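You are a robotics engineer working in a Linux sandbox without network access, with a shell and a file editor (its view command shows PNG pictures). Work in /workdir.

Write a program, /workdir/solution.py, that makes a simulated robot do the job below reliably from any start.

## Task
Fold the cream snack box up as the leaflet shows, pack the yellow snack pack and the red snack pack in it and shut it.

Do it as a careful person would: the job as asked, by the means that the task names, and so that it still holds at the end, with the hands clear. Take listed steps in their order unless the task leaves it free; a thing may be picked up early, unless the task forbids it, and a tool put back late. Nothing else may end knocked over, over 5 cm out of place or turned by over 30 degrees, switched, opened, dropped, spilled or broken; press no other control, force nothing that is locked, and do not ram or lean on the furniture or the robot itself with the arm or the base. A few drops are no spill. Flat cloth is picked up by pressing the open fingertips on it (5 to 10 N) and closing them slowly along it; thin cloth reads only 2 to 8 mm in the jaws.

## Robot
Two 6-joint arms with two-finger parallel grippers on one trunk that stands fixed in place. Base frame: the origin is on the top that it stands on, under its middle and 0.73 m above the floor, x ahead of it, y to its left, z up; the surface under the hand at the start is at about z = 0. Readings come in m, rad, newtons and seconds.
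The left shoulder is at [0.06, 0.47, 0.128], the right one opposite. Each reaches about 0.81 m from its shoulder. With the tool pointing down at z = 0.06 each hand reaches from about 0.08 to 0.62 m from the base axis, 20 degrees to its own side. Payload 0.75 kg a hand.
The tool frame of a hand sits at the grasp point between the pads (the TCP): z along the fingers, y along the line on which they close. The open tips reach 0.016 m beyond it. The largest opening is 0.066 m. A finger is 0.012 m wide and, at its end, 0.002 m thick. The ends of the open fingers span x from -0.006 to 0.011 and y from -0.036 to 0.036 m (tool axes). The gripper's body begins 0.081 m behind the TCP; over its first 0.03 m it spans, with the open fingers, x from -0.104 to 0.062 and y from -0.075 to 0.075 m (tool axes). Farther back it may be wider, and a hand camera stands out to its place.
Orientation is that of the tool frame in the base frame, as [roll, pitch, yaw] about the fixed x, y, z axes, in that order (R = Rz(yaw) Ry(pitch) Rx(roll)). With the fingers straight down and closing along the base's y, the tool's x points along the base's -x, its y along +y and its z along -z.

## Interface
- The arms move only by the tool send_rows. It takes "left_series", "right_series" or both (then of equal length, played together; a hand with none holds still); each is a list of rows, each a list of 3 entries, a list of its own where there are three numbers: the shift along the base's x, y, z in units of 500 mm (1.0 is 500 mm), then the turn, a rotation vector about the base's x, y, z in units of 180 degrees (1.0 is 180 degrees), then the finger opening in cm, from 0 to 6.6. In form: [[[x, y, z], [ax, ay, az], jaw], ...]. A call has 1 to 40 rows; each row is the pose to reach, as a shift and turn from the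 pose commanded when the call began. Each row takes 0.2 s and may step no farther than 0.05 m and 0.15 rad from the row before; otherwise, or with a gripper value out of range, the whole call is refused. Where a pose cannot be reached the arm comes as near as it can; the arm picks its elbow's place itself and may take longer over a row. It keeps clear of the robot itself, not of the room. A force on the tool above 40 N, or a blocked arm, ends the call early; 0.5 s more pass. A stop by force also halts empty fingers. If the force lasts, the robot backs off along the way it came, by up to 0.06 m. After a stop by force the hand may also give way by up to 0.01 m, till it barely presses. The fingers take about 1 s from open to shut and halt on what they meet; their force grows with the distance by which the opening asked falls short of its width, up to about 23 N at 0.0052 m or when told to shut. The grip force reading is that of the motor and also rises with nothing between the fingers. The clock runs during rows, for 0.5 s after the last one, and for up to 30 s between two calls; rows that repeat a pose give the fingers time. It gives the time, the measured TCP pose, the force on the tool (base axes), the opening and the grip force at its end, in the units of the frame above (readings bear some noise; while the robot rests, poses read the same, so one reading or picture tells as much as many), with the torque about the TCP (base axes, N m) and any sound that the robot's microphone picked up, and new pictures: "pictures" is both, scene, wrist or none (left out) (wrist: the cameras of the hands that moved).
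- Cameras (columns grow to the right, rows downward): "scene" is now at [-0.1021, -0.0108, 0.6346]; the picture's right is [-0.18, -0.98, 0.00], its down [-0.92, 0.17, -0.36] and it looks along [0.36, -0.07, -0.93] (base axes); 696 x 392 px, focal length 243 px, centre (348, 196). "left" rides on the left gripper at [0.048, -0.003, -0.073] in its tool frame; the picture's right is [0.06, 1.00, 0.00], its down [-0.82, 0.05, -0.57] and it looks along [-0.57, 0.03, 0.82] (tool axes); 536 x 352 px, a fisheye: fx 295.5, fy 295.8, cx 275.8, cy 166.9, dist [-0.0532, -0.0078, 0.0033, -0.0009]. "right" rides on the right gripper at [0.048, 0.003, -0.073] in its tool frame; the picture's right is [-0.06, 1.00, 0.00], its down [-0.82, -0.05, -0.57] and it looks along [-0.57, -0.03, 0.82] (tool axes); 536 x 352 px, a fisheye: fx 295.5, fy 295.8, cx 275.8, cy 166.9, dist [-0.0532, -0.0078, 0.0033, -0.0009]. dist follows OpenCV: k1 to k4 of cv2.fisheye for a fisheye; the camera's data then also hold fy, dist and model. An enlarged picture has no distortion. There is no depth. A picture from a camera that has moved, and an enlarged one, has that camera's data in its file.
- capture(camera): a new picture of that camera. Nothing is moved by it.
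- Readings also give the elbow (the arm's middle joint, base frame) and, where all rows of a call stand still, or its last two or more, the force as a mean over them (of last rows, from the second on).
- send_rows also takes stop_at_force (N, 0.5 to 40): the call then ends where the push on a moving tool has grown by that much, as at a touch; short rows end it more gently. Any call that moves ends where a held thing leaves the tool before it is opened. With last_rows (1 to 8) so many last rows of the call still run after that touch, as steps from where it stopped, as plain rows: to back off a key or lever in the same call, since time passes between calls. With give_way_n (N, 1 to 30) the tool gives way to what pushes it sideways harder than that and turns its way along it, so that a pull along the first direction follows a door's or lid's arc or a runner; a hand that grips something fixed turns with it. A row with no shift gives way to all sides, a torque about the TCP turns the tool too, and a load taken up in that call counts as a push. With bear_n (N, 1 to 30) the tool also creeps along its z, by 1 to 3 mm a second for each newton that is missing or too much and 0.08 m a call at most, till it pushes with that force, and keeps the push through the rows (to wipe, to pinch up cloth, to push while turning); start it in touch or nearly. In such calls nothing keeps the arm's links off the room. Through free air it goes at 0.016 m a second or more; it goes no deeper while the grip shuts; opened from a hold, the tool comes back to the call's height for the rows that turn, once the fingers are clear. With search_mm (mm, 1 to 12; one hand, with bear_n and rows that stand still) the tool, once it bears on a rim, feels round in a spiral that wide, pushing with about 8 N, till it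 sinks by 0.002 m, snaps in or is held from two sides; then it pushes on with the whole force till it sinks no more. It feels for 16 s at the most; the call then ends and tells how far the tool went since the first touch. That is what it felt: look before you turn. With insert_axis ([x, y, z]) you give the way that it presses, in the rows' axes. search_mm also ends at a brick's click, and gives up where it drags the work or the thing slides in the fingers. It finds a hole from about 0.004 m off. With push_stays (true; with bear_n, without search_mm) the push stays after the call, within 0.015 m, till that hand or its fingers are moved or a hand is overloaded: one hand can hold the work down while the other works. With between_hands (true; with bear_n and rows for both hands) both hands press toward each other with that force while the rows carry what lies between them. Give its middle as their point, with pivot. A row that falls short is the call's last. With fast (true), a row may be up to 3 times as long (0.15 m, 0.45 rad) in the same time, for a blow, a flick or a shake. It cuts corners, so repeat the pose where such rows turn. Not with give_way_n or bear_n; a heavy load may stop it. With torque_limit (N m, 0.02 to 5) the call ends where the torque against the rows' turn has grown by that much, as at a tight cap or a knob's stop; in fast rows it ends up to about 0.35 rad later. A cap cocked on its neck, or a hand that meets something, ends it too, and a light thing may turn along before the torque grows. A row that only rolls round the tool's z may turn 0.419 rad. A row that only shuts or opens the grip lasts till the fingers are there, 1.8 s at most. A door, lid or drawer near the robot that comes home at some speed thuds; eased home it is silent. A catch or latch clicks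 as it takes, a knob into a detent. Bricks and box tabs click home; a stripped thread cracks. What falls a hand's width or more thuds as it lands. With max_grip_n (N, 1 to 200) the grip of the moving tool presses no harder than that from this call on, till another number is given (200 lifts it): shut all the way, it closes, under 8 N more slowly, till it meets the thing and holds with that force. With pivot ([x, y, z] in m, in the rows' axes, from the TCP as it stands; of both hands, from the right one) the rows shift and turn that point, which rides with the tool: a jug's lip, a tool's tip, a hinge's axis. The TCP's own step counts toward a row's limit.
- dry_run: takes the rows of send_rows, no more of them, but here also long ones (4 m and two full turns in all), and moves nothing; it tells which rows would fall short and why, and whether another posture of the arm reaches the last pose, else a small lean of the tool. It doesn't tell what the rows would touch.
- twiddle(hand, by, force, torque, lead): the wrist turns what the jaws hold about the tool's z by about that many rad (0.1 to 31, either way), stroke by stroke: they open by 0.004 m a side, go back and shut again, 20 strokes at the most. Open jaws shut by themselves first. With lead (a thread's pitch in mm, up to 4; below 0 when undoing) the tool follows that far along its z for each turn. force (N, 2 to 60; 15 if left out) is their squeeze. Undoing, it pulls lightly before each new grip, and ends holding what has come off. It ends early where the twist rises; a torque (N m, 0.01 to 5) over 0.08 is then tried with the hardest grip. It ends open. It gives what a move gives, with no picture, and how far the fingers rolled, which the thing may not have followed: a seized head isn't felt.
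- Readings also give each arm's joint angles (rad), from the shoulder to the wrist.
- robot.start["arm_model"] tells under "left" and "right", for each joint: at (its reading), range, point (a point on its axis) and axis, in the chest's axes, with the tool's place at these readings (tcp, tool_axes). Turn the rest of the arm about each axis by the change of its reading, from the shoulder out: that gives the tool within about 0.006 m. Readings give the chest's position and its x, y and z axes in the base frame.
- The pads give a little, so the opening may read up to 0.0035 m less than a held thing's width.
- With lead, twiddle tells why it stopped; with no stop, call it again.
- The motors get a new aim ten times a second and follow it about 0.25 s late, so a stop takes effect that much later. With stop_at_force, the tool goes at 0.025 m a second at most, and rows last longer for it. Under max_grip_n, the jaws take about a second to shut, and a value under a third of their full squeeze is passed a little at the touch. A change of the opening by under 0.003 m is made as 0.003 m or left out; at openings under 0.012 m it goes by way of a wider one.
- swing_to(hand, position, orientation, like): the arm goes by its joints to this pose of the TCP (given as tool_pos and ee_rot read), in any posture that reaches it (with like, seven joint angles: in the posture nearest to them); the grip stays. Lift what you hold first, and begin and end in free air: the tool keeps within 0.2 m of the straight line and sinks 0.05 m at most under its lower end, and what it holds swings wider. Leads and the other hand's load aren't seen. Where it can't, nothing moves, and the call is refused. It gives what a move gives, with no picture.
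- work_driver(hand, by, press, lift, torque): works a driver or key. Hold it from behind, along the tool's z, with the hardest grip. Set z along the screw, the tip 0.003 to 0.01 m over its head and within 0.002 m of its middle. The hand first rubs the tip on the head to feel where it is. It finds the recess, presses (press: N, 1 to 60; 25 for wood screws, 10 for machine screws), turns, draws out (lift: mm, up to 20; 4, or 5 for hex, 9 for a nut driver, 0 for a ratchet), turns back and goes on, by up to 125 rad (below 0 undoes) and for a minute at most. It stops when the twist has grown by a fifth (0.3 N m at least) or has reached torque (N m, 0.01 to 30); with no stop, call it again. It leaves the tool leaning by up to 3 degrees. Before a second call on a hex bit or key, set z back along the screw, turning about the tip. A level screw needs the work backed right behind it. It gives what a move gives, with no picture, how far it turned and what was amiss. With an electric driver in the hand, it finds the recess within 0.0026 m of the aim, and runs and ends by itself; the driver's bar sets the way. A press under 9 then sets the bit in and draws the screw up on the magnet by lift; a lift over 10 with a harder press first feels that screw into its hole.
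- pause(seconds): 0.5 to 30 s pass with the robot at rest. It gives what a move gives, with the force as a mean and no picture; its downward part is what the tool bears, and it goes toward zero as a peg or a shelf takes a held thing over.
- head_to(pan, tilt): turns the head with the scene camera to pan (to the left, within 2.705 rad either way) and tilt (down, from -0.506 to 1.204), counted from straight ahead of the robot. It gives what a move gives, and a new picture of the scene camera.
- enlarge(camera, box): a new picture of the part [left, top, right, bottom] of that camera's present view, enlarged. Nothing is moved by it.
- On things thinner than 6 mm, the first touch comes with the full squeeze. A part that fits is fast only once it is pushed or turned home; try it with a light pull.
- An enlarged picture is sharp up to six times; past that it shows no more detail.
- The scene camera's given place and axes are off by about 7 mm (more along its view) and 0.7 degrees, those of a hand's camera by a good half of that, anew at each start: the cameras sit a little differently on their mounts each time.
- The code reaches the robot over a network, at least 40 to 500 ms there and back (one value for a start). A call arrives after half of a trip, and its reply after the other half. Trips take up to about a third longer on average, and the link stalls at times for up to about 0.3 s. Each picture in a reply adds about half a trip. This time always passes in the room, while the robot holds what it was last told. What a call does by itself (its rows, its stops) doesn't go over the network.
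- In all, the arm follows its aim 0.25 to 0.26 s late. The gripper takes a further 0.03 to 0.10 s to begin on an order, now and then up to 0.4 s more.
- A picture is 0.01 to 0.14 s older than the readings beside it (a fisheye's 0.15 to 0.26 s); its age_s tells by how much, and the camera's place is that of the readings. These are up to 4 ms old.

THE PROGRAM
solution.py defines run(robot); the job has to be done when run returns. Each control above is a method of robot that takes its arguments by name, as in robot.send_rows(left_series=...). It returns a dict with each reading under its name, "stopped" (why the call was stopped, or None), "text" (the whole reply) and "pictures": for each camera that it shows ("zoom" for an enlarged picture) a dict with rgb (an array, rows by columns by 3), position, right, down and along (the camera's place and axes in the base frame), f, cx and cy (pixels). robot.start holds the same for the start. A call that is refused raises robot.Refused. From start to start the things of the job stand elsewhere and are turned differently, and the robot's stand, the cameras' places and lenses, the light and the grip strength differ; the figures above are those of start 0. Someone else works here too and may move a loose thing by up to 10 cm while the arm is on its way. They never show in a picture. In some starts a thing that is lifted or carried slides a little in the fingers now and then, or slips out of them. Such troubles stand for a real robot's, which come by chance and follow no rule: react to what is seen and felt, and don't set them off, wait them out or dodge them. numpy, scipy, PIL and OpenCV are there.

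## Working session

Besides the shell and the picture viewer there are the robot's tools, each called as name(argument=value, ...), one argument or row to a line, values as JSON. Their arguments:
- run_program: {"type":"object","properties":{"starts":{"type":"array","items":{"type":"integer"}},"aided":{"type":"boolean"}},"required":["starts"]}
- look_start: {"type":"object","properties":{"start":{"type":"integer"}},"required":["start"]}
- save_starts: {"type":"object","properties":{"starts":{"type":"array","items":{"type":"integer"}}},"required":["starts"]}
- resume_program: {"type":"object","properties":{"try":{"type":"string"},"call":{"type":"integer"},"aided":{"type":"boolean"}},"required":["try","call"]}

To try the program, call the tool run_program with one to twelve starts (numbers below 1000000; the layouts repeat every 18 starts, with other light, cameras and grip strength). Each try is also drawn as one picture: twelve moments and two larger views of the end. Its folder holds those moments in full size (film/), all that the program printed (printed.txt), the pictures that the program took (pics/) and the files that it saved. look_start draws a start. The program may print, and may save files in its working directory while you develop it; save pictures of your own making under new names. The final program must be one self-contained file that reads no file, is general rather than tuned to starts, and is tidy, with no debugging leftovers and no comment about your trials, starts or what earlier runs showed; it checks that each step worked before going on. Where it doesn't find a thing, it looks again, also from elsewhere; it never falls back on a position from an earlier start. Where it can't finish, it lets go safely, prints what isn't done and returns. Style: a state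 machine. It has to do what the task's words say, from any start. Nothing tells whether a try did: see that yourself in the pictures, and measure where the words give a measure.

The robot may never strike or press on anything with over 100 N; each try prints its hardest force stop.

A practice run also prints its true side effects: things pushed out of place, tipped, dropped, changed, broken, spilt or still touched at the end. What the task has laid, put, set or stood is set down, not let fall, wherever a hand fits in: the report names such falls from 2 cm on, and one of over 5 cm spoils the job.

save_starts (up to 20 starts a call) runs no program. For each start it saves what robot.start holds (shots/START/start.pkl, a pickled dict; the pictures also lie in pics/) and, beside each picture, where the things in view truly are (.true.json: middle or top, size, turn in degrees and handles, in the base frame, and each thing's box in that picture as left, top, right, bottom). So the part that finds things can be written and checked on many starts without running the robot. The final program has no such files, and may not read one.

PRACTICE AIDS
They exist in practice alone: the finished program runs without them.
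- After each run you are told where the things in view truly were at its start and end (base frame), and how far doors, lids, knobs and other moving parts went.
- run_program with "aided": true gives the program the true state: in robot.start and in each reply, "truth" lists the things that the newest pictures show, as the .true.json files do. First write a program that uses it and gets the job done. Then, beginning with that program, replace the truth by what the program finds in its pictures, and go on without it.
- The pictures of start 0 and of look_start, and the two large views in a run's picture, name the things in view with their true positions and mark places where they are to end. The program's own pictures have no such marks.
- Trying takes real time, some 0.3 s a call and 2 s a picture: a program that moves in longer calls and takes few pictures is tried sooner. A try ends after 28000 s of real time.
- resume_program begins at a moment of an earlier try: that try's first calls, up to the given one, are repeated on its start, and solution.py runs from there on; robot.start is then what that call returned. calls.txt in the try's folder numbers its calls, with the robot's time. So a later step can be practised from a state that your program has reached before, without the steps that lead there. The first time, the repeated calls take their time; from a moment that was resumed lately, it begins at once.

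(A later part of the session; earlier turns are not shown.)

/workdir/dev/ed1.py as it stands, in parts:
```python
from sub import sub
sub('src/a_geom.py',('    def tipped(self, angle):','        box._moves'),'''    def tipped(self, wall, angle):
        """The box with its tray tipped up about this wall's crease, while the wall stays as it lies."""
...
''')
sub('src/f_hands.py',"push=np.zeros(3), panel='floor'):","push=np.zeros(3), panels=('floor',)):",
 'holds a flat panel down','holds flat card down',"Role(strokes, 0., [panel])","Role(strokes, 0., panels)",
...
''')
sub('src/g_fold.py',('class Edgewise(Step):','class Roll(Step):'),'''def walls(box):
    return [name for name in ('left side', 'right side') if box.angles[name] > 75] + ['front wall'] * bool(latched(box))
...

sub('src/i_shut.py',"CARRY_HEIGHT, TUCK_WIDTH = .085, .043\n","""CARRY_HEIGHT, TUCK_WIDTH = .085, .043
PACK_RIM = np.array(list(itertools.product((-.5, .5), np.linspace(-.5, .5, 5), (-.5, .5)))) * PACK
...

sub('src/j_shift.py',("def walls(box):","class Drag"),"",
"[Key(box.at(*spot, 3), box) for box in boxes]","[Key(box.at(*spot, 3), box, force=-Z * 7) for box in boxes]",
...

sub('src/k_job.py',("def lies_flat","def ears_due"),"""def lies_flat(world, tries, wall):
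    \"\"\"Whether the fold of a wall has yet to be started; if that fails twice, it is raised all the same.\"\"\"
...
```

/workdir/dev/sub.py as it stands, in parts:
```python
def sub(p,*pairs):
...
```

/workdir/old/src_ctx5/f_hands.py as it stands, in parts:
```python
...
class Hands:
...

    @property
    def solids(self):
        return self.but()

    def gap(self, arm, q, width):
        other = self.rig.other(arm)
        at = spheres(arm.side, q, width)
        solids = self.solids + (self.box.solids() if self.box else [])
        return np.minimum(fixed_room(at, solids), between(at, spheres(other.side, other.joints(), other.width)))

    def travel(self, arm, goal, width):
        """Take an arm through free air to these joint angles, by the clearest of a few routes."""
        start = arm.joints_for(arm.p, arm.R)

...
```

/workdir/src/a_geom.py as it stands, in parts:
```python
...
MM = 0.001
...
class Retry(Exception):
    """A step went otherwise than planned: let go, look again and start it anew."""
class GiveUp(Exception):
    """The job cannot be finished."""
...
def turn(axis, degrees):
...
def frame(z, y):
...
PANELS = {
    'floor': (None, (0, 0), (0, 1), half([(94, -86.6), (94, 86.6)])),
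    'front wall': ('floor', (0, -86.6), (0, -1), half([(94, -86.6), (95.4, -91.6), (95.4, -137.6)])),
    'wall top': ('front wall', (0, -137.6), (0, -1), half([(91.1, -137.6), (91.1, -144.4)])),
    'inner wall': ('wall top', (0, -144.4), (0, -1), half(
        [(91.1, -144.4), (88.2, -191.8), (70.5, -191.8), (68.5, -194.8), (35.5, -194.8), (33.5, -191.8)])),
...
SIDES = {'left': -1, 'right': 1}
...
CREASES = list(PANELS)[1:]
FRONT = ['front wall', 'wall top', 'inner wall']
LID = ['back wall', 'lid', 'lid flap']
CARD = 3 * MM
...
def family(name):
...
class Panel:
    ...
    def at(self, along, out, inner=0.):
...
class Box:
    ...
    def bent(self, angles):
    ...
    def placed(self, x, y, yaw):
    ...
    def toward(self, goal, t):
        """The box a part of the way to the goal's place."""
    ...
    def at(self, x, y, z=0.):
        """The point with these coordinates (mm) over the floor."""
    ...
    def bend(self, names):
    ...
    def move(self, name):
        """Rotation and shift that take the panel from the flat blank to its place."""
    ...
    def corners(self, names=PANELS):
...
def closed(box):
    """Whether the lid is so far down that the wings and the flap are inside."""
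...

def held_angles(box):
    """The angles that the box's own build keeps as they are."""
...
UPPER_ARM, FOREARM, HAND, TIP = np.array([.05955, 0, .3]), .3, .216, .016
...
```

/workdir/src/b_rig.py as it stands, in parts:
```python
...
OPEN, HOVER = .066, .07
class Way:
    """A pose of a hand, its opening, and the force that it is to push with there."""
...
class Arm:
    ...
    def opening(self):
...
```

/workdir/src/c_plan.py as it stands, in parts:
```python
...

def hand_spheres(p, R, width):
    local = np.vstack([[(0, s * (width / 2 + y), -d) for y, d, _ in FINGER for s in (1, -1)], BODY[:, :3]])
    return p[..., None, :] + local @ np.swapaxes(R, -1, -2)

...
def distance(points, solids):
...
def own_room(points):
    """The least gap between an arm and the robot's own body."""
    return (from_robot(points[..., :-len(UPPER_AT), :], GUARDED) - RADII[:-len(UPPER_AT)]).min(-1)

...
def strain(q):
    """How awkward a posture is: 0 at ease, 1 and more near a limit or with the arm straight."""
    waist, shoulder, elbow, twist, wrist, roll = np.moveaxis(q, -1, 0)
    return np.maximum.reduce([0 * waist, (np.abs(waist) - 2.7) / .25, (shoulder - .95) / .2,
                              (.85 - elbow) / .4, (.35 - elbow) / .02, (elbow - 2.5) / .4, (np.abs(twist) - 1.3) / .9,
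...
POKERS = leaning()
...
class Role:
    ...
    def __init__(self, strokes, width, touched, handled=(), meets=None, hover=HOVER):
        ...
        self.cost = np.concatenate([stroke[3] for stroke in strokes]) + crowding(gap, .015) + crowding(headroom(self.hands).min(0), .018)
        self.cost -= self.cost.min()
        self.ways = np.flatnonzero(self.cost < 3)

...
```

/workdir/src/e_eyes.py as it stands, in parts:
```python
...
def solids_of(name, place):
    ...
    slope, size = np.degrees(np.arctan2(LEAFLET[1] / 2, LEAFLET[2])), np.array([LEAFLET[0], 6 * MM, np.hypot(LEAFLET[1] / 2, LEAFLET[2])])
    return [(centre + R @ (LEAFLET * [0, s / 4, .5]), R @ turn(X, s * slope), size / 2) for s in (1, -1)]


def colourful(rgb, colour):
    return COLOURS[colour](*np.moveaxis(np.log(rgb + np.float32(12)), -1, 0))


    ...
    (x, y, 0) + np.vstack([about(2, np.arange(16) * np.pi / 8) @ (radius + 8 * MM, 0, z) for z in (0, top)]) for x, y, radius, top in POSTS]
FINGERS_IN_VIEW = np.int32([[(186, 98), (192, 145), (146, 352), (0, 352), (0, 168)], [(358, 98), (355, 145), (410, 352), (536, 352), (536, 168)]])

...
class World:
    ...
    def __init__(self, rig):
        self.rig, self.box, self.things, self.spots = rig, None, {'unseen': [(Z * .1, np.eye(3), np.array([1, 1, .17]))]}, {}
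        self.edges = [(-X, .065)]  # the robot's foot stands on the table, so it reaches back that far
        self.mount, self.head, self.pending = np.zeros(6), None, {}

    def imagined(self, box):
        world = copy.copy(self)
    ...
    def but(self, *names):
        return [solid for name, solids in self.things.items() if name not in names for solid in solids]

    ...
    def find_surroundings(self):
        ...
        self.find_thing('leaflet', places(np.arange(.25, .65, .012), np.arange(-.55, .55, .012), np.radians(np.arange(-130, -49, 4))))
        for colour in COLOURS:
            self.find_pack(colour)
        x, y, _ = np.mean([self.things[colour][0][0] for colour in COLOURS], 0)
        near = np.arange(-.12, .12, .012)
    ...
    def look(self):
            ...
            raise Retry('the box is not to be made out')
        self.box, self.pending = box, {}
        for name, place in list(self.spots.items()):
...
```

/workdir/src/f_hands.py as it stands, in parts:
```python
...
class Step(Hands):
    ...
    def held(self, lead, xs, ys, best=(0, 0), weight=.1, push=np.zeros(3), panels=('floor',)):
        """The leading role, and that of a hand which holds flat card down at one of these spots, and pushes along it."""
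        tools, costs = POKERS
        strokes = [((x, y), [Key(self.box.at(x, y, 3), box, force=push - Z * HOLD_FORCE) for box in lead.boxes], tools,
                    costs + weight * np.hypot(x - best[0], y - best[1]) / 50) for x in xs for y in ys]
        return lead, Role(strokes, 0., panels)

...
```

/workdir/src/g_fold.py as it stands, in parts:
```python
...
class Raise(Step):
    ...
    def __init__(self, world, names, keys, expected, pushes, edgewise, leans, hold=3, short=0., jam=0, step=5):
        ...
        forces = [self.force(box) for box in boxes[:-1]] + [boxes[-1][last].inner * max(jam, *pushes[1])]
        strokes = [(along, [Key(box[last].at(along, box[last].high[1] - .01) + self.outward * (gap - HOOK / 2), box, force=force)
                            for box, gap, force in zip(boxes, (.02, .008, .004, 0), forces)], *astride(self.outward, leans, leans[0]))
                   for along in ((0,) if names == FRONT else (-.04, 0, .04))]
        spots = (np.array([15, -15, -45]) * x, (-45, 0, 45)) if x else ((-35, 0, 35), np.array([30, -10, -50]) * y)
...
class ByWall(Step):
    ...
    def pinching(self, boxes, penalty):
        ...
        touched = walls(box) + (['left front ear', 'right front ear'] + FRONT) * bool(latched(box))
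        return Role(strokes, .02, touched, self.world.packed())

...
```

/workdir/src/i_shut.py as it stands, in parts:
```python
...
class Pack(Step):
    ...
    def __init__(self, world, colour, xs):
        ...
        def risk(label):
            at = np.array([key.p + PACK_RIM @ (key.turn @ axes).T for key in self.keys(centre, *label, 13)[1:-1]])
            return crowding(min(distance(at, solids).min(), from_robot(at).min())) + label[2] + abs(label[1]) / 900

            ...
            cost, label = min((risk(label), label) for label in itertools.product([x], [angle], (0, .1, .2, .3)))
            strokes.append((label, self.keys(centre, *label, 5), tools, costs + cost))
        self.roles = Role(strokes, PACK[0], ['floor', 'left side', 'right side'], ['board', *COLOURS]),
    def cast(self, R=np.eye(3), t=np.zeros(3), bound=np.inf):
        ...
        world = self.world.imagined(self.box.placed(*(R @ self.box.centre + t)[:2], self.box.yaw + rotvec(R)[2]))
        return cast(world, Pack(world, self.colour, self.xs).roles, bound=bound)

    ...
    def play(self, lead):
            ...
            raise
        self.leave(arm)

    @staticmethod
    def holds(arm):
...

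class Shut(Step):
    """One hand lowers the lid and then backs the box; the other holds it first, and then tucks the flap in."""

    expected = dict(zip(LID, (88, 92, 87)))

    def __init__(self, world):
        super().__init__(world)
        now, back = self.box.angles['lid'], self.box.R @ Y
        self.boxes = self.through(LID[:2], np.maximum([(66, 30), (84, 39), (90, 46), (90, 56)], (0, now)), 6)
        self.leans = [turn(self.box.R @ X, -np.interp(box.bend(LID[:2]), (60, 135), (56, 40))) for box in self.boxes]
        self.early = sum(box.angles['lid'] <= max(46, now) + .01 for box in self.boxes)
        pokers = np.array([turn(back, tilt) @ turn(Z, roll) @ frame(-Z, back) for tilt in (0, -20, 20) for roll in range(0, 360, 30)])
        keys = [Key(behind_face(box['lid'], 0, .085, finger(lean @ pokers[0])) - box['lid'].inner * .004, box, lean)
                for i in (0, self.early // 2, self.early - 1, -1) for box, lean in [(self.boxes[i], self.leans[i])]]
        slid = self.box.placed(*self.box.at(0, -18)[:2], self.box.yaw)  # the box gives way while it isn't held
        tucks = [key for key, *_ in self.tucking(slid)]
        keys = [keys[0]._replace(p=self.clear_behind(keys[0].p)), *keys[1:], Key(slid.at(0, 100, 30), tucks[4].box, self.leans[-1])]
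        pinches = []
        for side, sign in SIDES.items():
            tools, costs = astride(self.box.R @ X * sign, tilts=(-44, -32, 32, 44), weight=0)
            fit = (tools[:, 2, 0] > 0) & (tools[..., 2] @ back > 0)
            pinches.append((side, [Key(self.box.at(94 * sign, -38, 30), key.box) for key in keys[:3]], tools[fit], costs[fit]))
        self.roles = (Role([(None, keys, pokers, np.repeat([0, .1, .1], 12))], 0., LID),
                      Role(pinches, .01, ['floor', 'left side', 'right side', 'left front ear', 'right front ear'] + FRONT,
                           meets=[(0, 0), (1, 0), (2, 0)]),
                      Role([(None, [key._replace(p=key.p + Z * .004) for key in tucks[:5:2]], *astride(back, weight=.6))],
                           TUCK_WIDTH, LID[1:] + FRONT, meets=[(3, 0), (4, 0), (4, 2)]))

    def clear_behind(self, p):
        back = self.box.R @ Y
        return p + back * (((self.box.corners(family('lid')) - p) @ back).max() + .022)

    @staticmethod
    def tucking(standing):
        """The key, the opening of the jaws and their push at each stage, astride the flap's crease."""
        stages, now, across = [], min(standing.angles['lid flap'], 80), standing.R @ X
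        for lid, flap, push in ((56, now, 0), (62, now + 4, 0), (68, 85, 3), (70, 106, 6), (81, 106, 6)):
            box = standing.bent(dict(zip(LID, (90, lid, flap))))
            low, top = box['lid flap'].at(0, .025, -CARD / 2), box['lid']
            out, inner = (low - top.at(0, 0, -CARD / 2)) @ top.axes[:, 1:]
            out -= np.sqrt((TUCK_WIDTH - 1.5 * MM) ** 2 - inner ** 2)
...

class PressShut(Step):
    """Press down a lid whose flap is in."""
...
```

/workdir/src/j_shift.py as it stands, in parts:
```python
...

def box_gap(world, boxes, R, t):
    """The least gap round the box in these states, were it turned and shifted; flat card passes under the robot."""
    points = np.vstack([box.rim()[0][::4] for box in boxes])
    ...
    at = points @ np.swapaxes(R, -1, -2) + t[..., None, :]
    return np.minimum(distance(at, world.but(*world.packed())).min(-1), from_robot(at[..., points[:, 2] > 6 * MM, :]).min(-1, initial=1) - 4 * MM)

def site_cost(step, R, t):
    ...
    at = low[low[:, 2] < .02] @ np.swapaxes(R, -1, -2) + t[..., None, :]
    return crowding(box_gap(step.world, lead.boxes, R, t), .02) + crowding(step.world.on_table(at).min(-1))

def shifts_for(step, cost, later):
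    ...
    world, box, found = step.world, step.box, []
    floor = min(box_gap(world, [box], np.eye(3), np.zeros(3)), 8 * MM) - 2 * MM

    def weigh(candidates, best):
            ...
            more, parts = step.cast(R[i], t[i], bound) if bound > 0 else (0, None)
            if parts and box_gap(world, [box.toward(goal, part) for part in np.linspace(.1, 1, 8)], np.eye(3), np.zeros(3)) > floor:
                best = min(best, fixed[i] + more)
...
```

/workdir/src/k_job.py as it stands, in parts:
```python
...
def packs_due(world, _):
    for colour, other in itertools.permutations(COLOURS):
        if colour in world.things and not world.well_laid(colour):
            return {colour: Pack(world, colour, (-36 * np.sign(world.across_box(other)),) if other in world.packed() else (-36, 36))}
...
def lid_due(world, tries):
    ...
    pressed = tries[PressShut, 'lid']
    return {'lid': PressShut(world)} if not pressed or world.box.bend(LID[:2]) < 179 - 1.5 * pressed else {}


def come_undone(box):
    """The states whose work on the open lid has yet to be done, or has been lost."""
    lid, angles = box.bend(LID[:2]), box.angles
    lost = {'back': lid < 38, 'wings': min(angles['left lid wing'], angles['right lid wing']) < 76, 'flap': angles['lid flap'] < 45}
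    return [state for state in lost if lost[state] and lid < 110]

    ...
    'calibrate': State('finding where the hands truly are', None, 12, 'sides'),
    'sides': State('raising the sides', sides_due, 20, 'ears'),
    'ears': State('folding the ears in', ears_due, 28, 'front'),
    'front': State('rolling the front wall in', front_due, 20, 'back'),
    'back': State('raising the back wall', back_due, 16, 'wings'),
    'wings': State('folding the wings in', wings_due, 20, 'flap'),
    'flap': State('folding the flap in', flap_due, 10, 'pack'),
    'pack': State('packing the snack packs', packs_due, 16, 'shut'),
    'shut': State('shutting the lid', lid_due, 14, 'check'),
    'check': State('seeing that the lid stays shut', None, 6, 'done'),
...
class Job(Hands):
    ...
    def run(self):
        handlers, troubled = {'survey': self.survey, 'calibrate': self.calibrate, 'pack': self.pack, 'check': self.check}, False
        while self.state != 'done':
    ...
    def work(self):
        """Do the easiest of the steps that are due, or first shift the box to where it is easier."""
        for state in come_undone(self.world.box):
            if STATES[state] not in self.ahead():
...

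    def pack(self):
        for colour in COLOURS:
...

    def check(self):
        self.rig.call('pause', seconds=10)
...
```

```bash
cd /workdir; export OMP_NUM_THREADS=1 OPENBLAS_NUM_THREADS=1; PYTHONPATH=dev python - <<'E'
from sub import sub
sub('src/a_geom.py',"""def held_angles(box):""",'''def flattened(box):
    """The box with the walls that have hardly left the table laid flat, and what hangs on them."""
    flat = [wall for wall in CREASES if PANELS[wall][0] == 'floor' and abs(box.angles[wall]) < 3.5]
    return box.bent({name: 0. for wall in flat for name in family(wall) if abs(box.angles[name]) < 7})


def held_angles(box):''')
sub('src/c_plan.py',
"""

def hand_spheres(""","""ARM_SPACE = .66  # a wall may stand that near, ahead or to a side


def hand_spheres(""",
'''    """The least gap between an arm and the robot's own body."""
    return (from_robot(points[..., :-len(UPPER_AT), :], GUARDED) - RADII[:-len(UPPER_AT)]).min(-1)''',
'''    """The least gap between an arm and the robot's own body or the room's walls."""
    points = points[..., :-len(UPPER_AT), :]
    return (np.minimum(from_robot(points, GUARDED), ARM_SPACE - np.abs(points[..., :2]).max(-1)) - RADII[:-len(UPPER_AT)]).min(-1)''',
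'''1 and more near a limit or with the arm straight."""
    waist, shoulder, elbow, twist, wrist, roll = np.moveaxis(q, -1, 0)
    return np.maximum.reduce([0 * waist, (np.abs(waist) - 2.7) / .25, (shoulder - .95) / .2,''',
'''1 and more near a limit, with the arm straight or with the wrist over the shoulder."""
    waist, shoulder, elbow, twist, wrist, roll = np.moveaxis(q, -1, 0)
    reach = UPPER_ARM[0] * np.cos(shoulder) + UPPER_ARM[2] * np.sin(shoulder) + FOREARM * np.sin(shoulder + elbow)
    return np.maximum.reduce([0 * waist, (np.abs(waist) - 2.7) / .25, (shoulder - .95) / .2, (.17 - reach) / .08,''',
"""        self.cost -= self.cost.min()
""","""        self.least = self.cost.min()  # what no place of the box can spare the hand
        self.cost -= self.least
""")
sub('src/e_eyes.py',
"""    return [(centre + R @ (LEAFLET * [0, s / 4, .5]), R @ turn(X, s * slope), size / 2) for s in (1, -1)]""",
"""    return [(centre + R @ (LEAFLET * [0, s / 4, .5]), R @ turn(X, s * slope), size / 2) for s in (1, -1)] + [(centre, R, LEAFLET * [.5, .5, .04])]""",
"""

def colourful(""","""

def colourful(""",
"""        self.rig, self.box, self.things, self.spots = rig, None, {'unseen': [(Z * .1, np.eye(3), np.array([1, 1, .17]))]}, {}
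""","""        self.rig, self._box, self.things, self.spots = rig, None, {'unseen': [ALL_ROUND]}, {}
""",
"""    def imagined(self, box):""",'''    @property
    def box(self):
        return self._box

    @box.setter
    def box(self, box):
        """The packs that lie in the box go along with it."""
        for colour in self.packed():
            (centre, axes, size), R = self.things[colour][0], box.R @ self._box.R.T
            self.things = self.things | {colour: [(box.centre + R @ (centre - self._box.centre), R @ axes, size)]}
        self._box = box

    def imagined(self, box):''',
"""        return [solid for name, solids in self.things.items() if name not in names for solid in solids]""",
'''        """The solids of the things outside the box, but for the named ones."""
        names += tuple(self.packed())
        return [solid for name, solids in self.things.items() if name not in names for solid in solids]''',
"""FINGERS_IN_VIEW = ""","""ALL_ROUND, BEHIND = (Z * .1, np.eye(3), np.array([1, 1, .17])), (-X * .4, np.eye(3), np.array([.28, 1, .25]))  # where unseen things may stand
FINGERS_IN_VIEW = """,
"""        for colour in COLOURS:
            self.find_pack(colour)
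        x, y, _""","""        if 'leaflet' not in self.things:
            self.things['unseen'] = [BEHIND]
        for colour in COLOURS:
            self.find_pack(colour)
        x, y, _""",
"self.box, self.pending = box, {}","self.box, self.pending = flattened(box), {}")
sub('src/f_hands.py',
"""        tools, costs = POKERS
        strokes = [((x, y), [Key(self.box.at(x, y, 3), box, force=push - Z * HOLD_FORCE) for box in lead.boxes], tools,
                    costs + weight * np.hypot(x - best[0], y - best[1]) / 50) for x in xs for y in ys]
""","""        (tools, costs), packs = POKERS, [self.world.things[colour][0] for colour in self.world.packed()]
        strokes = [((x, y), [Key(spot, box, force=push - Z * HOLD_FORCE) for box in lead.boxes], tools,
                    costs + weight * np.hypot(x - best[0], y - best[1]) / 50 + crowding(room(hand_spheres(spot, tools, 0.), packs), .012))
                   for x in xs for y in ys for spot in [self.box.at(x, y, 3)]]
""")
sub('src/g_fold.py',"return Role(strokes, .02, touched, self.world.packed())","return Role(strokes, .02, touched)",
"""        strokes = [(along, [Key(box[last].at(along, box[last].high[1] - .01) + self.outward * (gap - HOOK / 2), box, force=force)
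                            for box, gap, force in zip(boxes, (.02, .008, .004, 0), forces)], *astride(self.outward, leans, leans[0]))
""","""        tools = astride(self.outward, leans, leans[0], weight=3 if self.box.bend(names) < 3 else .2)  # a tilted finger slips off flat card
        strokes = [(along, [Key(box[last].at(along, box[last].high[1] - .01) + self.outward * (gap - HOOK / 2), box, force=force)
                            for box, gap, force in zip(boxes, (.02, .008, .004, 0), forces)], *tools)
""")
sub('src/j_shift.py',
'''def box_gap(world, boxes, R, t):
    """The least gap round the box in these states, were it turned and shifted; flat card passes under the robot."""''',
'''def box_gaps(world, boxes, R=np.eye(3), t=np.zeros(3)):
    """The least gaps from the box in these states to the things and to the robot, under which flat card passes."""''',
"""    return np.minimum(distance(at, world.but(*world.packed())).min(-1), from_robot(at[..., points[:, 2] > 6 * MM, :]).min(-1, initial=1) - 4 * MM)""",
"""    return np.array([distance(at, world.but()).min(-1), from_robot(at[..., points[:, 2] > 6 * MM, :]).min(-1, initial=1) - 4 * MM])""",
"crowding(box_gap(step.world, lead.boxes, R, t), .02)","crowding(box_gaps(step.world, lead.boxes, R, t).min(0), .02)",
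"floor = min(box_gap(world, [box], np.eye(3), np.zeros(3)), 8 * MM) - 2 * MM","floors = np.clip(box_gaps(world, [box]), (2 * MM, -1), 8 * MM) - 2 * MM",
"box_gap(world, [box.toward(goal, part) for part in np.linspace(.1, 1, 8)], np.eye(3), np.zeros(3)) > floor:","all(box_gaps(world, [box.toward(goal, part) for part in np.linspace(.1, 1, 8)]) > floors):")
sub('src/i_shut.py',
"return crowding(min(distance(at, solids).min(), from_robot(at).min())) + label[2]","return 3 * crowding(min(distance(at, solids).min(), from_robot(at).min())) + label[2]",
"self.keys(centre, *label, 13)","self.keys(centre, *label, 17)",
"self.keys(centre, *label, 5), tools","self.keys(centre, *label, 8), tools",
"""        return cast(world, Pack(world, self.colour, self.xs).roles, bound=bound)""",
"""        role, = Pack(world, self.colour, self.xs).roles
        cost, parts = cast(world, [role], bound=bound - role.least)
        return cost + role.least, parts""",
"""            raise
        self.leave(arm)
""","""            raise
        self.world.things[self.colour] = [(laid.p + Z * 2 * MM, turn(Z, angle) @ axes, PACK / 2)]
        self.leave(arm)
""")
s=open('src/i_shut.py').read();a=s.index('class Shut(Step)');b=s.index('class PressShut')
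s=s[:a]+'''class Shut(Step):
    """One hand lowers the lid and then backs the box; the other holds it first, and then tucks the flap in."""

    expected, sprung_open = dict(zip(LID, (88, 92, 87))), dict(zip(LID, (50, 45, 70)))

    def __init__(self, world):
        super().__init__(world)
        back = self.box.R @ Y
        self.boxes = self.through(LID[:2], np.maximum([(66, 30), (84, 39), (90, 49)], (0, self.box.angles['lid'])), 6)
        self.leans = [turn(self.box.R @ X, -np.interp(box.bend(LID[:2]), (60, 135), (56, 40))) for box in self.boxes]
        slid = self.boxes[-1].bent({'lid': self.boxes[-1].angles['lid'] - 4})  # the box gives way once it isn't held
        self.slid = slid.placed(*self.box.at(0, -6)[:2], self.box.yaw)
        pokers = np.array([turn(back, tilt) @ turn(Z, roll) @ frame(-Z, back) for tilt in (0, -20, 20) for roll in range(0, 360, 30)])
        keys = [Key(behind_face(box['lid'], 0, .085, finger(lean @ pokers[0])) - box['lid'].inner * .004, box, lean)
                for box, lean in zip(spread_over(self.boxes, 4), spread_over(self.leans, 4))]
        landing, tucks = ([key._replace(p=key.p + Z * .004) for key, *_ in stages] for stages in self.tucking(self.slid))
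        keys = [keys[0]._replace(p=self.clear_behind(keys[0].p)), *keys, Key(self.slid.at(0, 100, 30), tucks[2].box, self.leans[-1])]
        pinches = []
        for side, sign in SIDES.items():
            tools, costs = astride(self.box.R @ X * sign, tilts=(-44, -32, 32, 44), weight=0)
            fit = (tools[:, 2, 0] > 0) & (tools[..., 2] @ back > 0)
            pinches.append((side, [Key(self.box.at(94 * sign, -38, 30), key.box) for key in keys[:5:2]], tools[fit], costs[fit]))
        self.roles = (Role([(None, keys, pokers, np.repeat([0, .1, .1], 12))], 0., LID),
                      Role(pinches, .01, ['floor', 'left side', 'right side', 'left front ear', 'right front ear'] + FRONT,
                           meets=[(k, 0) for k in range(5)]),
                      Role([(None, [landing[0], landing[-2], tucks[0], tucks[2]], *astride(back, weight=.6))],
                           TUCK_WIDTH, LID[1:] + FRONT, meets=[(4, 0), (4, 1), (5, 1), (5, 3)]))

    def clear_behind(self, p):
        back = self.box.R @ Y
        return p + back * (((self.box.corners(family('lid')) - p) @ back).max() + .022)

    @staticmethod
    def straddle(box):
        """With the front finger on the flap and the rear one on the lid: how far out that one bears, and the turn of the hand."""
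        low, lid = box['lid flap'].at(0, .025, -CARD / 2), box['lid']
        out, inner = (low - lid.at(0, 0, -CARD / 2)) @ lid.axes[:, 1:]
        out -= np.sqrt((TUCK_WIDTH - 1.5 * MM) ** 2 - inner ** 2)
        _, y, z = (lid.at(0, out, -CARD / 2) - low) @ box.R
        return out, turn(box.R @ X, np.degrees(np.arctan2(z, y)))

    @classmethod
    def tucking(cls, standing):
        """The stages by which a hand takes the lid over, astride the flap's crease, and those by which it tucks the flap in."""
        def stage(lid, flap, width=TUCK_WIDTH, push=0):
            box = standing.bent(dict(zip(LID, (90, lid, flap))))
            out, lean = cls.straddle(box.bent({'lid': max(lid, 56)}))
            p = box['lid'].at(0, out, -CARD / 2) - lean @ box.R @ Y * (width - 1.5 * MM) / 2
            return Key(p, box, lean), width, box['lid flap'].inner * push - Z * min(push, 1.5)

        now = min(standing.angles['lid flap'], 80)
        landing = [stage(lid, now, OPEN) for lid in np.linspace(standing.angles['lid'] - 5, 56, 4)] + [stage(56, now), stage(62, now + 4)]
        tucks = [stage(68, 85, push=3), stage(70, 106, push=6), stage(81, 106, push=6)]
        box, lean = standing.bent(dict(zip(LID, (90, 82, 90)))), turn(standing.R @ X, 10)
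        rear = box['lid'].at(0, cls.straddle(tucks[-1][0].box)[0] + .002, -CARD / 2)
        return landing, tucks + [(Key(rear - lean @ box.R @ Y * .032, box, lean), WIDE, -Z * 2)]

    def play(self, lead, pinch, tuck):
        pusher, holder, spot = lead.arm, pinch.arm, self.box.at(94 * SIDES[pinch.label], -38, 30)
        ways = [Way(behind_face(box['lid'], 0, .085, finger(lean @ lead.R)), lean @ lead.R, 0., box['lid'].inner * 3)
                for box, lean in zip(self.boxes, self.leans)]
        start = Way(self.clear_behind(ways[0].p), ways[0].R, force=np.zeros(3))
        self.reach({holder: Way(spot, pinch.R, .03).raised(), pusher: start.raised()})
        self.world.confirm()
        holder.go(spot)
        holder.settle()
        holder.go(width=0.)
        holder.go(force=-Z * 8)
        try:
            pusher.move([start])
            pusher.move(ways, step=None)
            self.note('lowered', pusher)
            holder.move([Way(force=np.zeros(3)), Way(width=.02), Way(spot - pinch.R[:, 2] * .07)])
            self.tuck_in(pusher, tuck)
        except Retry:
            away = [Way(width=min(holder.opening() + .023, OPEN)), Way(holder.pose()[0] - holder.R[:, 2] * .07, force=np.zeros(3))]
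            for arm, retreat in (pusher, [start]), (holder, away):
                with contextlib.suppress(Retry):
                    arm.move(retreat)
            raise
        finally:
            self.world.box = self.world.box.bent(self.sprung_open)
        self.leave(pusher, holder)

    def tuck_in(self, pusher, tuck):
        holder, world = tuck.arm, self.world

        def ways(guess, leeway):
            world.follow(guess, LID[1:])
            if np.linalg.norm(world.box.centre - guess.centre) > leeway or world.box.angles['lid'] < 30:
                raise Retry('the box has slid away under the fingers')
            return [[Way(key.p, key.turn @ world.box.R @ self.box.R.T @ tuck.R, width, force) for key, width, force in stages]
                    for stages in self.tucking(world.box)]

        landing, _ = ways(self.slid, .04)
        self.reach({holder: Way(landing[0].p - landing[0].R[:, 2] * .06, landing[0].R, OPEN)})
        holder.settle(3 * MM)
        holder.move(landing, step=.008)
        self.note('astride', holder)
        _, tucks = ways(world.box.bent({'lid': 62, 'lid flap': world.box.angles['lid flap'] + 4}), .017)
        back, behind = world.box.R @ Y, behind_face(world.box['back wall'], 0, .03, finger(pusher.R))
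        pusher.move([Way(pusher.p + Z * .012, force=np.zeros(3)), Way(behind + back * .025 + Z * .06), Way(behind + back * .02), Way(behind)])
        for i, way in enumerate(tucks):
            self.rig.move({holder: [way], pusher: [Way(force=-back * max(way.force @ back - 1.5, 0))]}, step=.005)
            if i in (1, 2):
                pusher.settle()
                holder.settle()
            self.note('tuck', holder)
        pusher.go(pusher.p + back * .015)


'''+s[b:]
open('src/i_shut.py','w').write(s)
sub('src/k_job.py',
"if colour in world.things and not world.well_laid(colour):","if not world.well_laid(colour):",
"""    return {'lid': PressShut(world)} if not pressed or world.box.bend(LID[:2]) < 179 - 1.5 * pressed else {}""",
"""    if pressed and world.box.bend(LID[:2]) > max(179 - 1.5 * pressed, 176):
        return {}
    if pressed > 3:
        raise GiveUp('the lid stays ajar')
    return {'lid': PressShut(world)}""",
'''def come_undone(box):
    """The states whose work on the open lid has yet to be done, or has been lost."""
    lid, angles = box.bend(LID[:2]), box.angles
    lost = {'back': lid < 38, 'wings': min(angles['left lid wing'], angles['right lid wing']) < 76, 'flap': angles['lid flap'] < 45}
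''','''def come_undone(world):
    """The states whose work on the open box has yet to be done, or has been lost."""
    lid, angles = world.box.bend(LID[:2]), world.box.angles
    lost = {'back': lid < 38, 'wings': min(angles['left lid wing'], angles['right lid wing']) < 76,
            'flap': angles['lid flap'] < 45, 'pack': not all(map(world.well_laid, COLOURS))}
''',
"come_undone(self.world.box)","come_undone(self.world)",
"sides_due, 20,","sides_due, 40,","ears_due, 28,","ears_due, 32,","wings_due, 20,","wings_due, 24,","packs_due, 16,","packs_due, 20,","lid_due, 14,","lid_due, 18,",
"handlers, troubled = {'survey': self.survey, 'calibrate': self.calibrate, 'pack': self.pack, 'check': self.check}, False",
"handlers = {'survey': self.survey, 'calibrate': self.calibrate, 'pack': self.mind_packs, 'shut': self.mind_packs, 'check': self.check}\n        troubled = False",
("    def pack(self):","    def check(self):"),'''    def mind_packs(self):
        """Work on, once the packs are found anew; one that the lid hides is taken to lie where it last did."""
        for colour in COLOURS if not closed(self.world.box) else ():
            with contextlib.suppress(Retry):
                self.world.find_pack(colour)
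        return self.work()

''')
E
cat dev/sub.py; grep -n "def mind_packs" -A14 src/k_job.py; grep -n "ARM_SPACE" -B3 -A3 src/c_plan.py | head -12
```

```text
def sub(p,*pairs):
    s=open(p).read()
    for a,b in zip(pairs[::2],pairs[1::2]):
        if isinstance(a,tuple):
            i=s.index(a[0]);j=s.index(a[1],i) if a[1] else len(s);s=s[:i]+b+s[j:]
        else:
            assert s.count(a)==1,(p,a,s.count(a));s=s.replace(a,b)
    open(p,'w').write(s)
203:    def mind_packs(self):
204-        """Work on, once the packs are found anew; one that the lid hides is taken to lie where it last did."""
205-        for colour in COLOURS if not closed(self.world.box) else ():
206-            with contextlib.suppress(Retry):
207-                self.world.find_pack(colour)
208-        return self.work()
209-
210-    def check(self):
211-        self.rig.call('pause', seconds=10)
212-        self.world.pending = Shut.expected
213-        self.world.look()
214-        return 'shut' if lid_due(self.world, self.tries) else 'done'
215-
216-    def outlook(self, step, count=6):
217-        """The steps that would follow this one if all went as expected."""
16-ROBOT = [(Z * .1, np.eye(3), np.array([.03, .03, .1])), (np.array([-.075, 0, .28]), turn(Y, -22.5), np.array([.02, .02, .2]))] + [
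17-    (np.array([x + ahead, y, z]), np.eye(3), np.array(size)) for x, y, _ in SHOULDER.values()
18-    for ahead, z, size in ((0, .06, (.062, .062, .1)), (-.14, .02, (.07, .055, .06)))]
19:ARM_SPACE = .66  # a wall may stand that near, ahead or to a side
20-
21-
22-def hand_spheres(p, R, width):
--
62-def own_room(points):
63-    """The least gap between an arm and the robot's own body or the room's walls."""
64-    points = points[..., :-len(UPPER_AT), :]
65:    return (np.minimum(from_robot(points, GUARDED), ARM_SPACE - np.abs(points[..., :2]).max(-1)) - RADII[:-len(UPPER_AT)]).min(-1)
```

```bash
cd /workdir; ls; wc -l src/*.py dev/*.py; cat dev/plan.py; cat dev/smoke.py
```

```text
dev
geo.py
last.sh
lg.sh
lq.sh
mk.sh
old
ortho.py
pics
runs
sheet.py
shots
solution.py
src
start0
   294 src/a_geom.py
   180 src/b_rig.py
   218 src/c_plan.py
   268 src/d_see.py
   347 src/e_eyes.py
   206 src/f_hands.py
   233 src/g_fold.py
    96 src/h_lid.py
   216 src/i_shut.py
   107 src/j_shift.py
   248 src/k_job.py
    15 dev/c1.py
    17 dev/c2.py
    25 dev/e1.py
    28 dev/e10.py
    45 dev/e11.py
    15 dev/e12.py
    31 dev/e13.py
    19 dev/e14.py
     8 dev/e15.py
    29 dev/e16.py
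    24 dev/e17.py
    14 dev/e18.py
    13 dev/e19.py
    20 dev/e2.py
     7 dev/e20.py
    11 dev/e21.py
     7 dev/e22.py
     4 dev/e23.py
    15 dev/e24.py
    11 dev/e25.py
    14 dev/e26.py
    19 dev/e27.py
    26 dev/e28.py
    27 dev/e29.py
    31 dev/e3.py
     8 dev/e30.py
     7 dev/e31.py
     6 dev/e32.py
     8 dev/e33.py
     4 dev/e34.py
     8 dev/e35.py
     5 dev/e36.py
    10 dev/e37.py
     5 dev/e38.py
     6 dev/e39.py
    32 dev/e4.py
    12 dev/e40.py
    22 dev/e5.py
    26 dev/e6.py
    21 dev/e7.py
    39 dev/e8.py
    17 dev/e9.py
   386 dev/ed1.py
    13 dev/f1.py
    33 dev/g1.py
    20 dev/g2.py
    14 dev/g3.py
   119 dev/hook.py
    13 dev/kin.py
    23 dev/lay.py
   106 dev/lib0.py
    57 dev/lib1.py
   132 dev/lib2.py
    21 dev/lk.py
    27 dev/maps.py
    15 dev/o1.py
     6 dev/o2.py
     6 dev/o3.py
     5 dev/off.py
     5 dev/pk.py
    49 dev/plan.py
    16 dev/pp.py
    15 dev/reg.py
    40 dev/smoke.py
     8 dev/sub.py
    20 dev/t1.py
    25 dev/t2.py
    38 dev/t3.py
    13 dev/t4.py
     9 dev/t5.py
    28 dev/t6.py
    24 dev/t7.py
    26 dev/t8.py
    15 dev/t9.py
    17 dev/v1.py
    21 dev/v2.py
    18 dev/v3.py
    24 dev/v4.py
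    15 dev/v5.py
    64 dev/vis0.py
    22 dev/why.py
  4632 total
# offline: plan the whole job on a layout with expected outcomes
import glob,json,sys,time,pickle
exec(''.join(open(f).read() for f in sorted(glob.glob('src/[a-y]_*.py'))))
np.set_printoptions(precision=1,suppress=True,linewidth=200)
SHORT={'left side':'LS','right side':'RS','left front ear':'LF','right front ear':'RF','left back ear':'LB','right back ear':'RB','front wall':'F','wall top':'T','inner wall':'I','back wall':'B','lid':'L','lid flap':'P','left lid wing':'LW','right lid wing':'RW','left side again':'LS2','right side again':'RS2'}
def truth(n):
    T={}
    for f in glob.glob(f'shots/{n}/pics/*.true.json'):
        d=json.load(open(f));d=d if isinstance(d,list) else d.get('things',d)
        for t in d: T[t['name']]=t
    for f in glob.glob(f'runs/074_start{n}/data.pkl'): T.update(pickle.load(open(f,'rb'))['T'])
    return T
class FA:
    def __init__(s,side): s.side=side;s.offset=np.zeros(6);s.shift=np.zeros(3);s.tried=[]
class FR:
    def __init__(s): s.left,s.right=s.arms=FA('left'),FA('right')
    other=Rig.other
    def call(s,*a,**k): pass
EDGE={5:.329,8:.397,14:.339}
def world_of(n):
    T=truth(n);w=World(FR());b=T['cream snack box'];w.box=Box(*b['centre'][:2],np.radians(b['yaw']));w.things={}
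    for k,nm in(('box leaflet','leaflet'),('small board','board')):
        if k in T: w.things[nm]=solids_of(nm,np.r_[T[k]['centre'][:2],np.radians(T[k]['yaw'])])
    for c in COLOURS:
        t=T.get(c+' snack pack') or T['small board'];w.things[c]=[(np.r_[t['centre'][:2],.02],about(2,np.radians(t['yaw'])),PACK/2)]
    if n in EDGE: w.edges.append((X,EDGE[n]))
    w.find_pack=lambda c:None;w.look=lambda *a,**k:None
    return w
def fake(s,*parts):
    w=s.world
    if hasattr(s,'goal'):
        for c in w.packed(): p,R,z=w.things[c][0];Q=s.goal.R@w.box.R.T;w.things[c]=[(s.goal.centre+Q@(p-w.box.centre),Q@R,z)]
        w.box=s.goal
    elif isinstance(s,Pack): w.things[s.colour]=[(w.box.at(parts[0].label[0],10,14),w.box.R,PACK/2)]
    else:
        e=dict(s.expected)
        if isinstance(s,Ear): n=s.name.split()[0]+' side';e[n]=w.box.angles[n]-3
        w.box=w.box.bent(e)
for c in Tip,Raise,Ear,Roll,Twist,Crimp,Pack,Shut,PressShut,Drag,Carry: c.play=fake
def told(s,name,step,cost,parts,shift):
    if shift: g=shift[0].goal;print('[%.1f>%d,%d,%d]'%(cost,*g.centre[:2]*1e3,np.degrees(g.yaw)),end=' ',flush=True)
    else: print('%s%s%s%.1f'%(type(step).__name__[:2],SHORT.get(name,name[0]),parts[0].arm.side[0] if parts else '?',cost),end=' ',flush=True)
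Job.told=told
if __name__=='__main__':
  for n in map(int,sys.argv[1:]):
    w=world_of(n);j=Job(w);j.state='sides';t=time.time();print(n,'%d,%d,%d'%(*w.box.centre[:2]*1e3,np.degrees(w.box.yaw)),end=': ')
    try: j.run()
    except GiveUp as e: print('GIVEUP',e,end=' ')
    print('%.0fs'%(time.time()-t))
# offline: play the whole job against an ideal robot, to catch slips of the pen
import sys,pickle
src=open('dev/plan.py').read()
exec(src[:src.index('def fake')].replace('FR()','Rig(Robot())'))
class Robot:
    class Refused(Exception): pass
    def __init__(s):
        s.start=dict(pickle.load(open('shots/0/start.pkl','rb')));s.r=dict(s.start);s.t=0;s.grip=200
        s.c={a:(np.array(s.r[a+'_tool_pos']),Rotation.from_euler('xyz',s.r[a+'_ee_rot']).as_matrix()) for a in('left','right')}
    def reply(s):
        for a,(p,R) in s.c.items(): s.r[a+'_tool_pos']=p;s.r[a+'_ee_rot']=Rotation.from_matrix(R).as_euler('xyz');s.r[a+'_ft_force']=[0,0,20]
        return dict(s.r,text='',stopped=None)
    def send_rows(s,max_grip_n=None,**k):
        s.grip=max_grip_n or s.grip;assert len({len(v) for v in k.values()})==1
        for a in s.c:
            if a+'_series' in k:
                rows=k[a+'_series'];sh=np.array([[0,0,0]]+[r[0] for r in rows])*.5;Q=Rotation.from_rotvec(np.array([[0,0,0]]+[r[1] for r in rows])*np.pi)
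                assert len(rows)<=40 and np.linalg.norm(np.diff(sh,axis=0),axis=1).max()<=.05 and (Q[1:]*Q[:-1].inv()).magnitude().max()<=.15
                s.c[a]=(s.c[a][0]+sh[-1],Q[-1].as_matrix()@s.c[a][1]);s.r[a+'_grip_width']=max(rows[-1][2]/100,.054 if s.grip==14 else .003)
        s.t+=.2*len(rows)+.8;return s.reply()
    def pause(s,seconds): s.t+=seconds;return s.reply()
    def swing_to(s,hand,position,orientation,like): s.c[hand]=(np.array(position),Rotation.from_euler('xyz',orientation).as_matrix());return s.reply()
Hands.note=lambda *a:None
exec(src[src.index('def told'):src.index("if __name__")])
def look(w,expected=None):
    expected,w.pending=w.pending,{}
    s=CUR[0]
    if isinstance(s,Pack): w.things[s.colour]=[(w.box.at(CUR[1][0].label[0],12,14),w.box.R,PACK/2)]
    if hasattr(s,'goal'):
        for c in CUR[2]: p,R,z=w.things[c][0];Q=s.goal.R@s.box.R.T;w.things[c]=[(s.goal.centre+Q@(p-s.box.centre),Q@R,z)]
    w.box=w.box.bent(expected or {})
    if isinstance(s,Ear): n=s.name.split()[0]+' side';w.box=w.box.bent({n:w.box.angles[n]-3})
CUR=[]
for c in Tip,Raise,Ear,Roll,Twist,Crimp,Pack,Shut,PressShut,Drag,Carry:
    def play(s,*parts,f=c.play): CUR[:]=s,parts,s.world.packed();f(s,*parts)
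    c.play=play
for n in map(int,sys.argv[1:]):
    w=world_of(n);w.look=lambda e=None:look(w,e);w.confirm=lambda:None;w.follow=lambda g,l:setattr(w,'box',g);w.hand_view=lambda a:(None,)
    read_label=lambda v,c,near:w.things[c][0]
    j=Job(w);j.park();j.state='sides';j.run();j.withdraw();print(j.state,'sim %.0f'%w.rig.robot.t)
```

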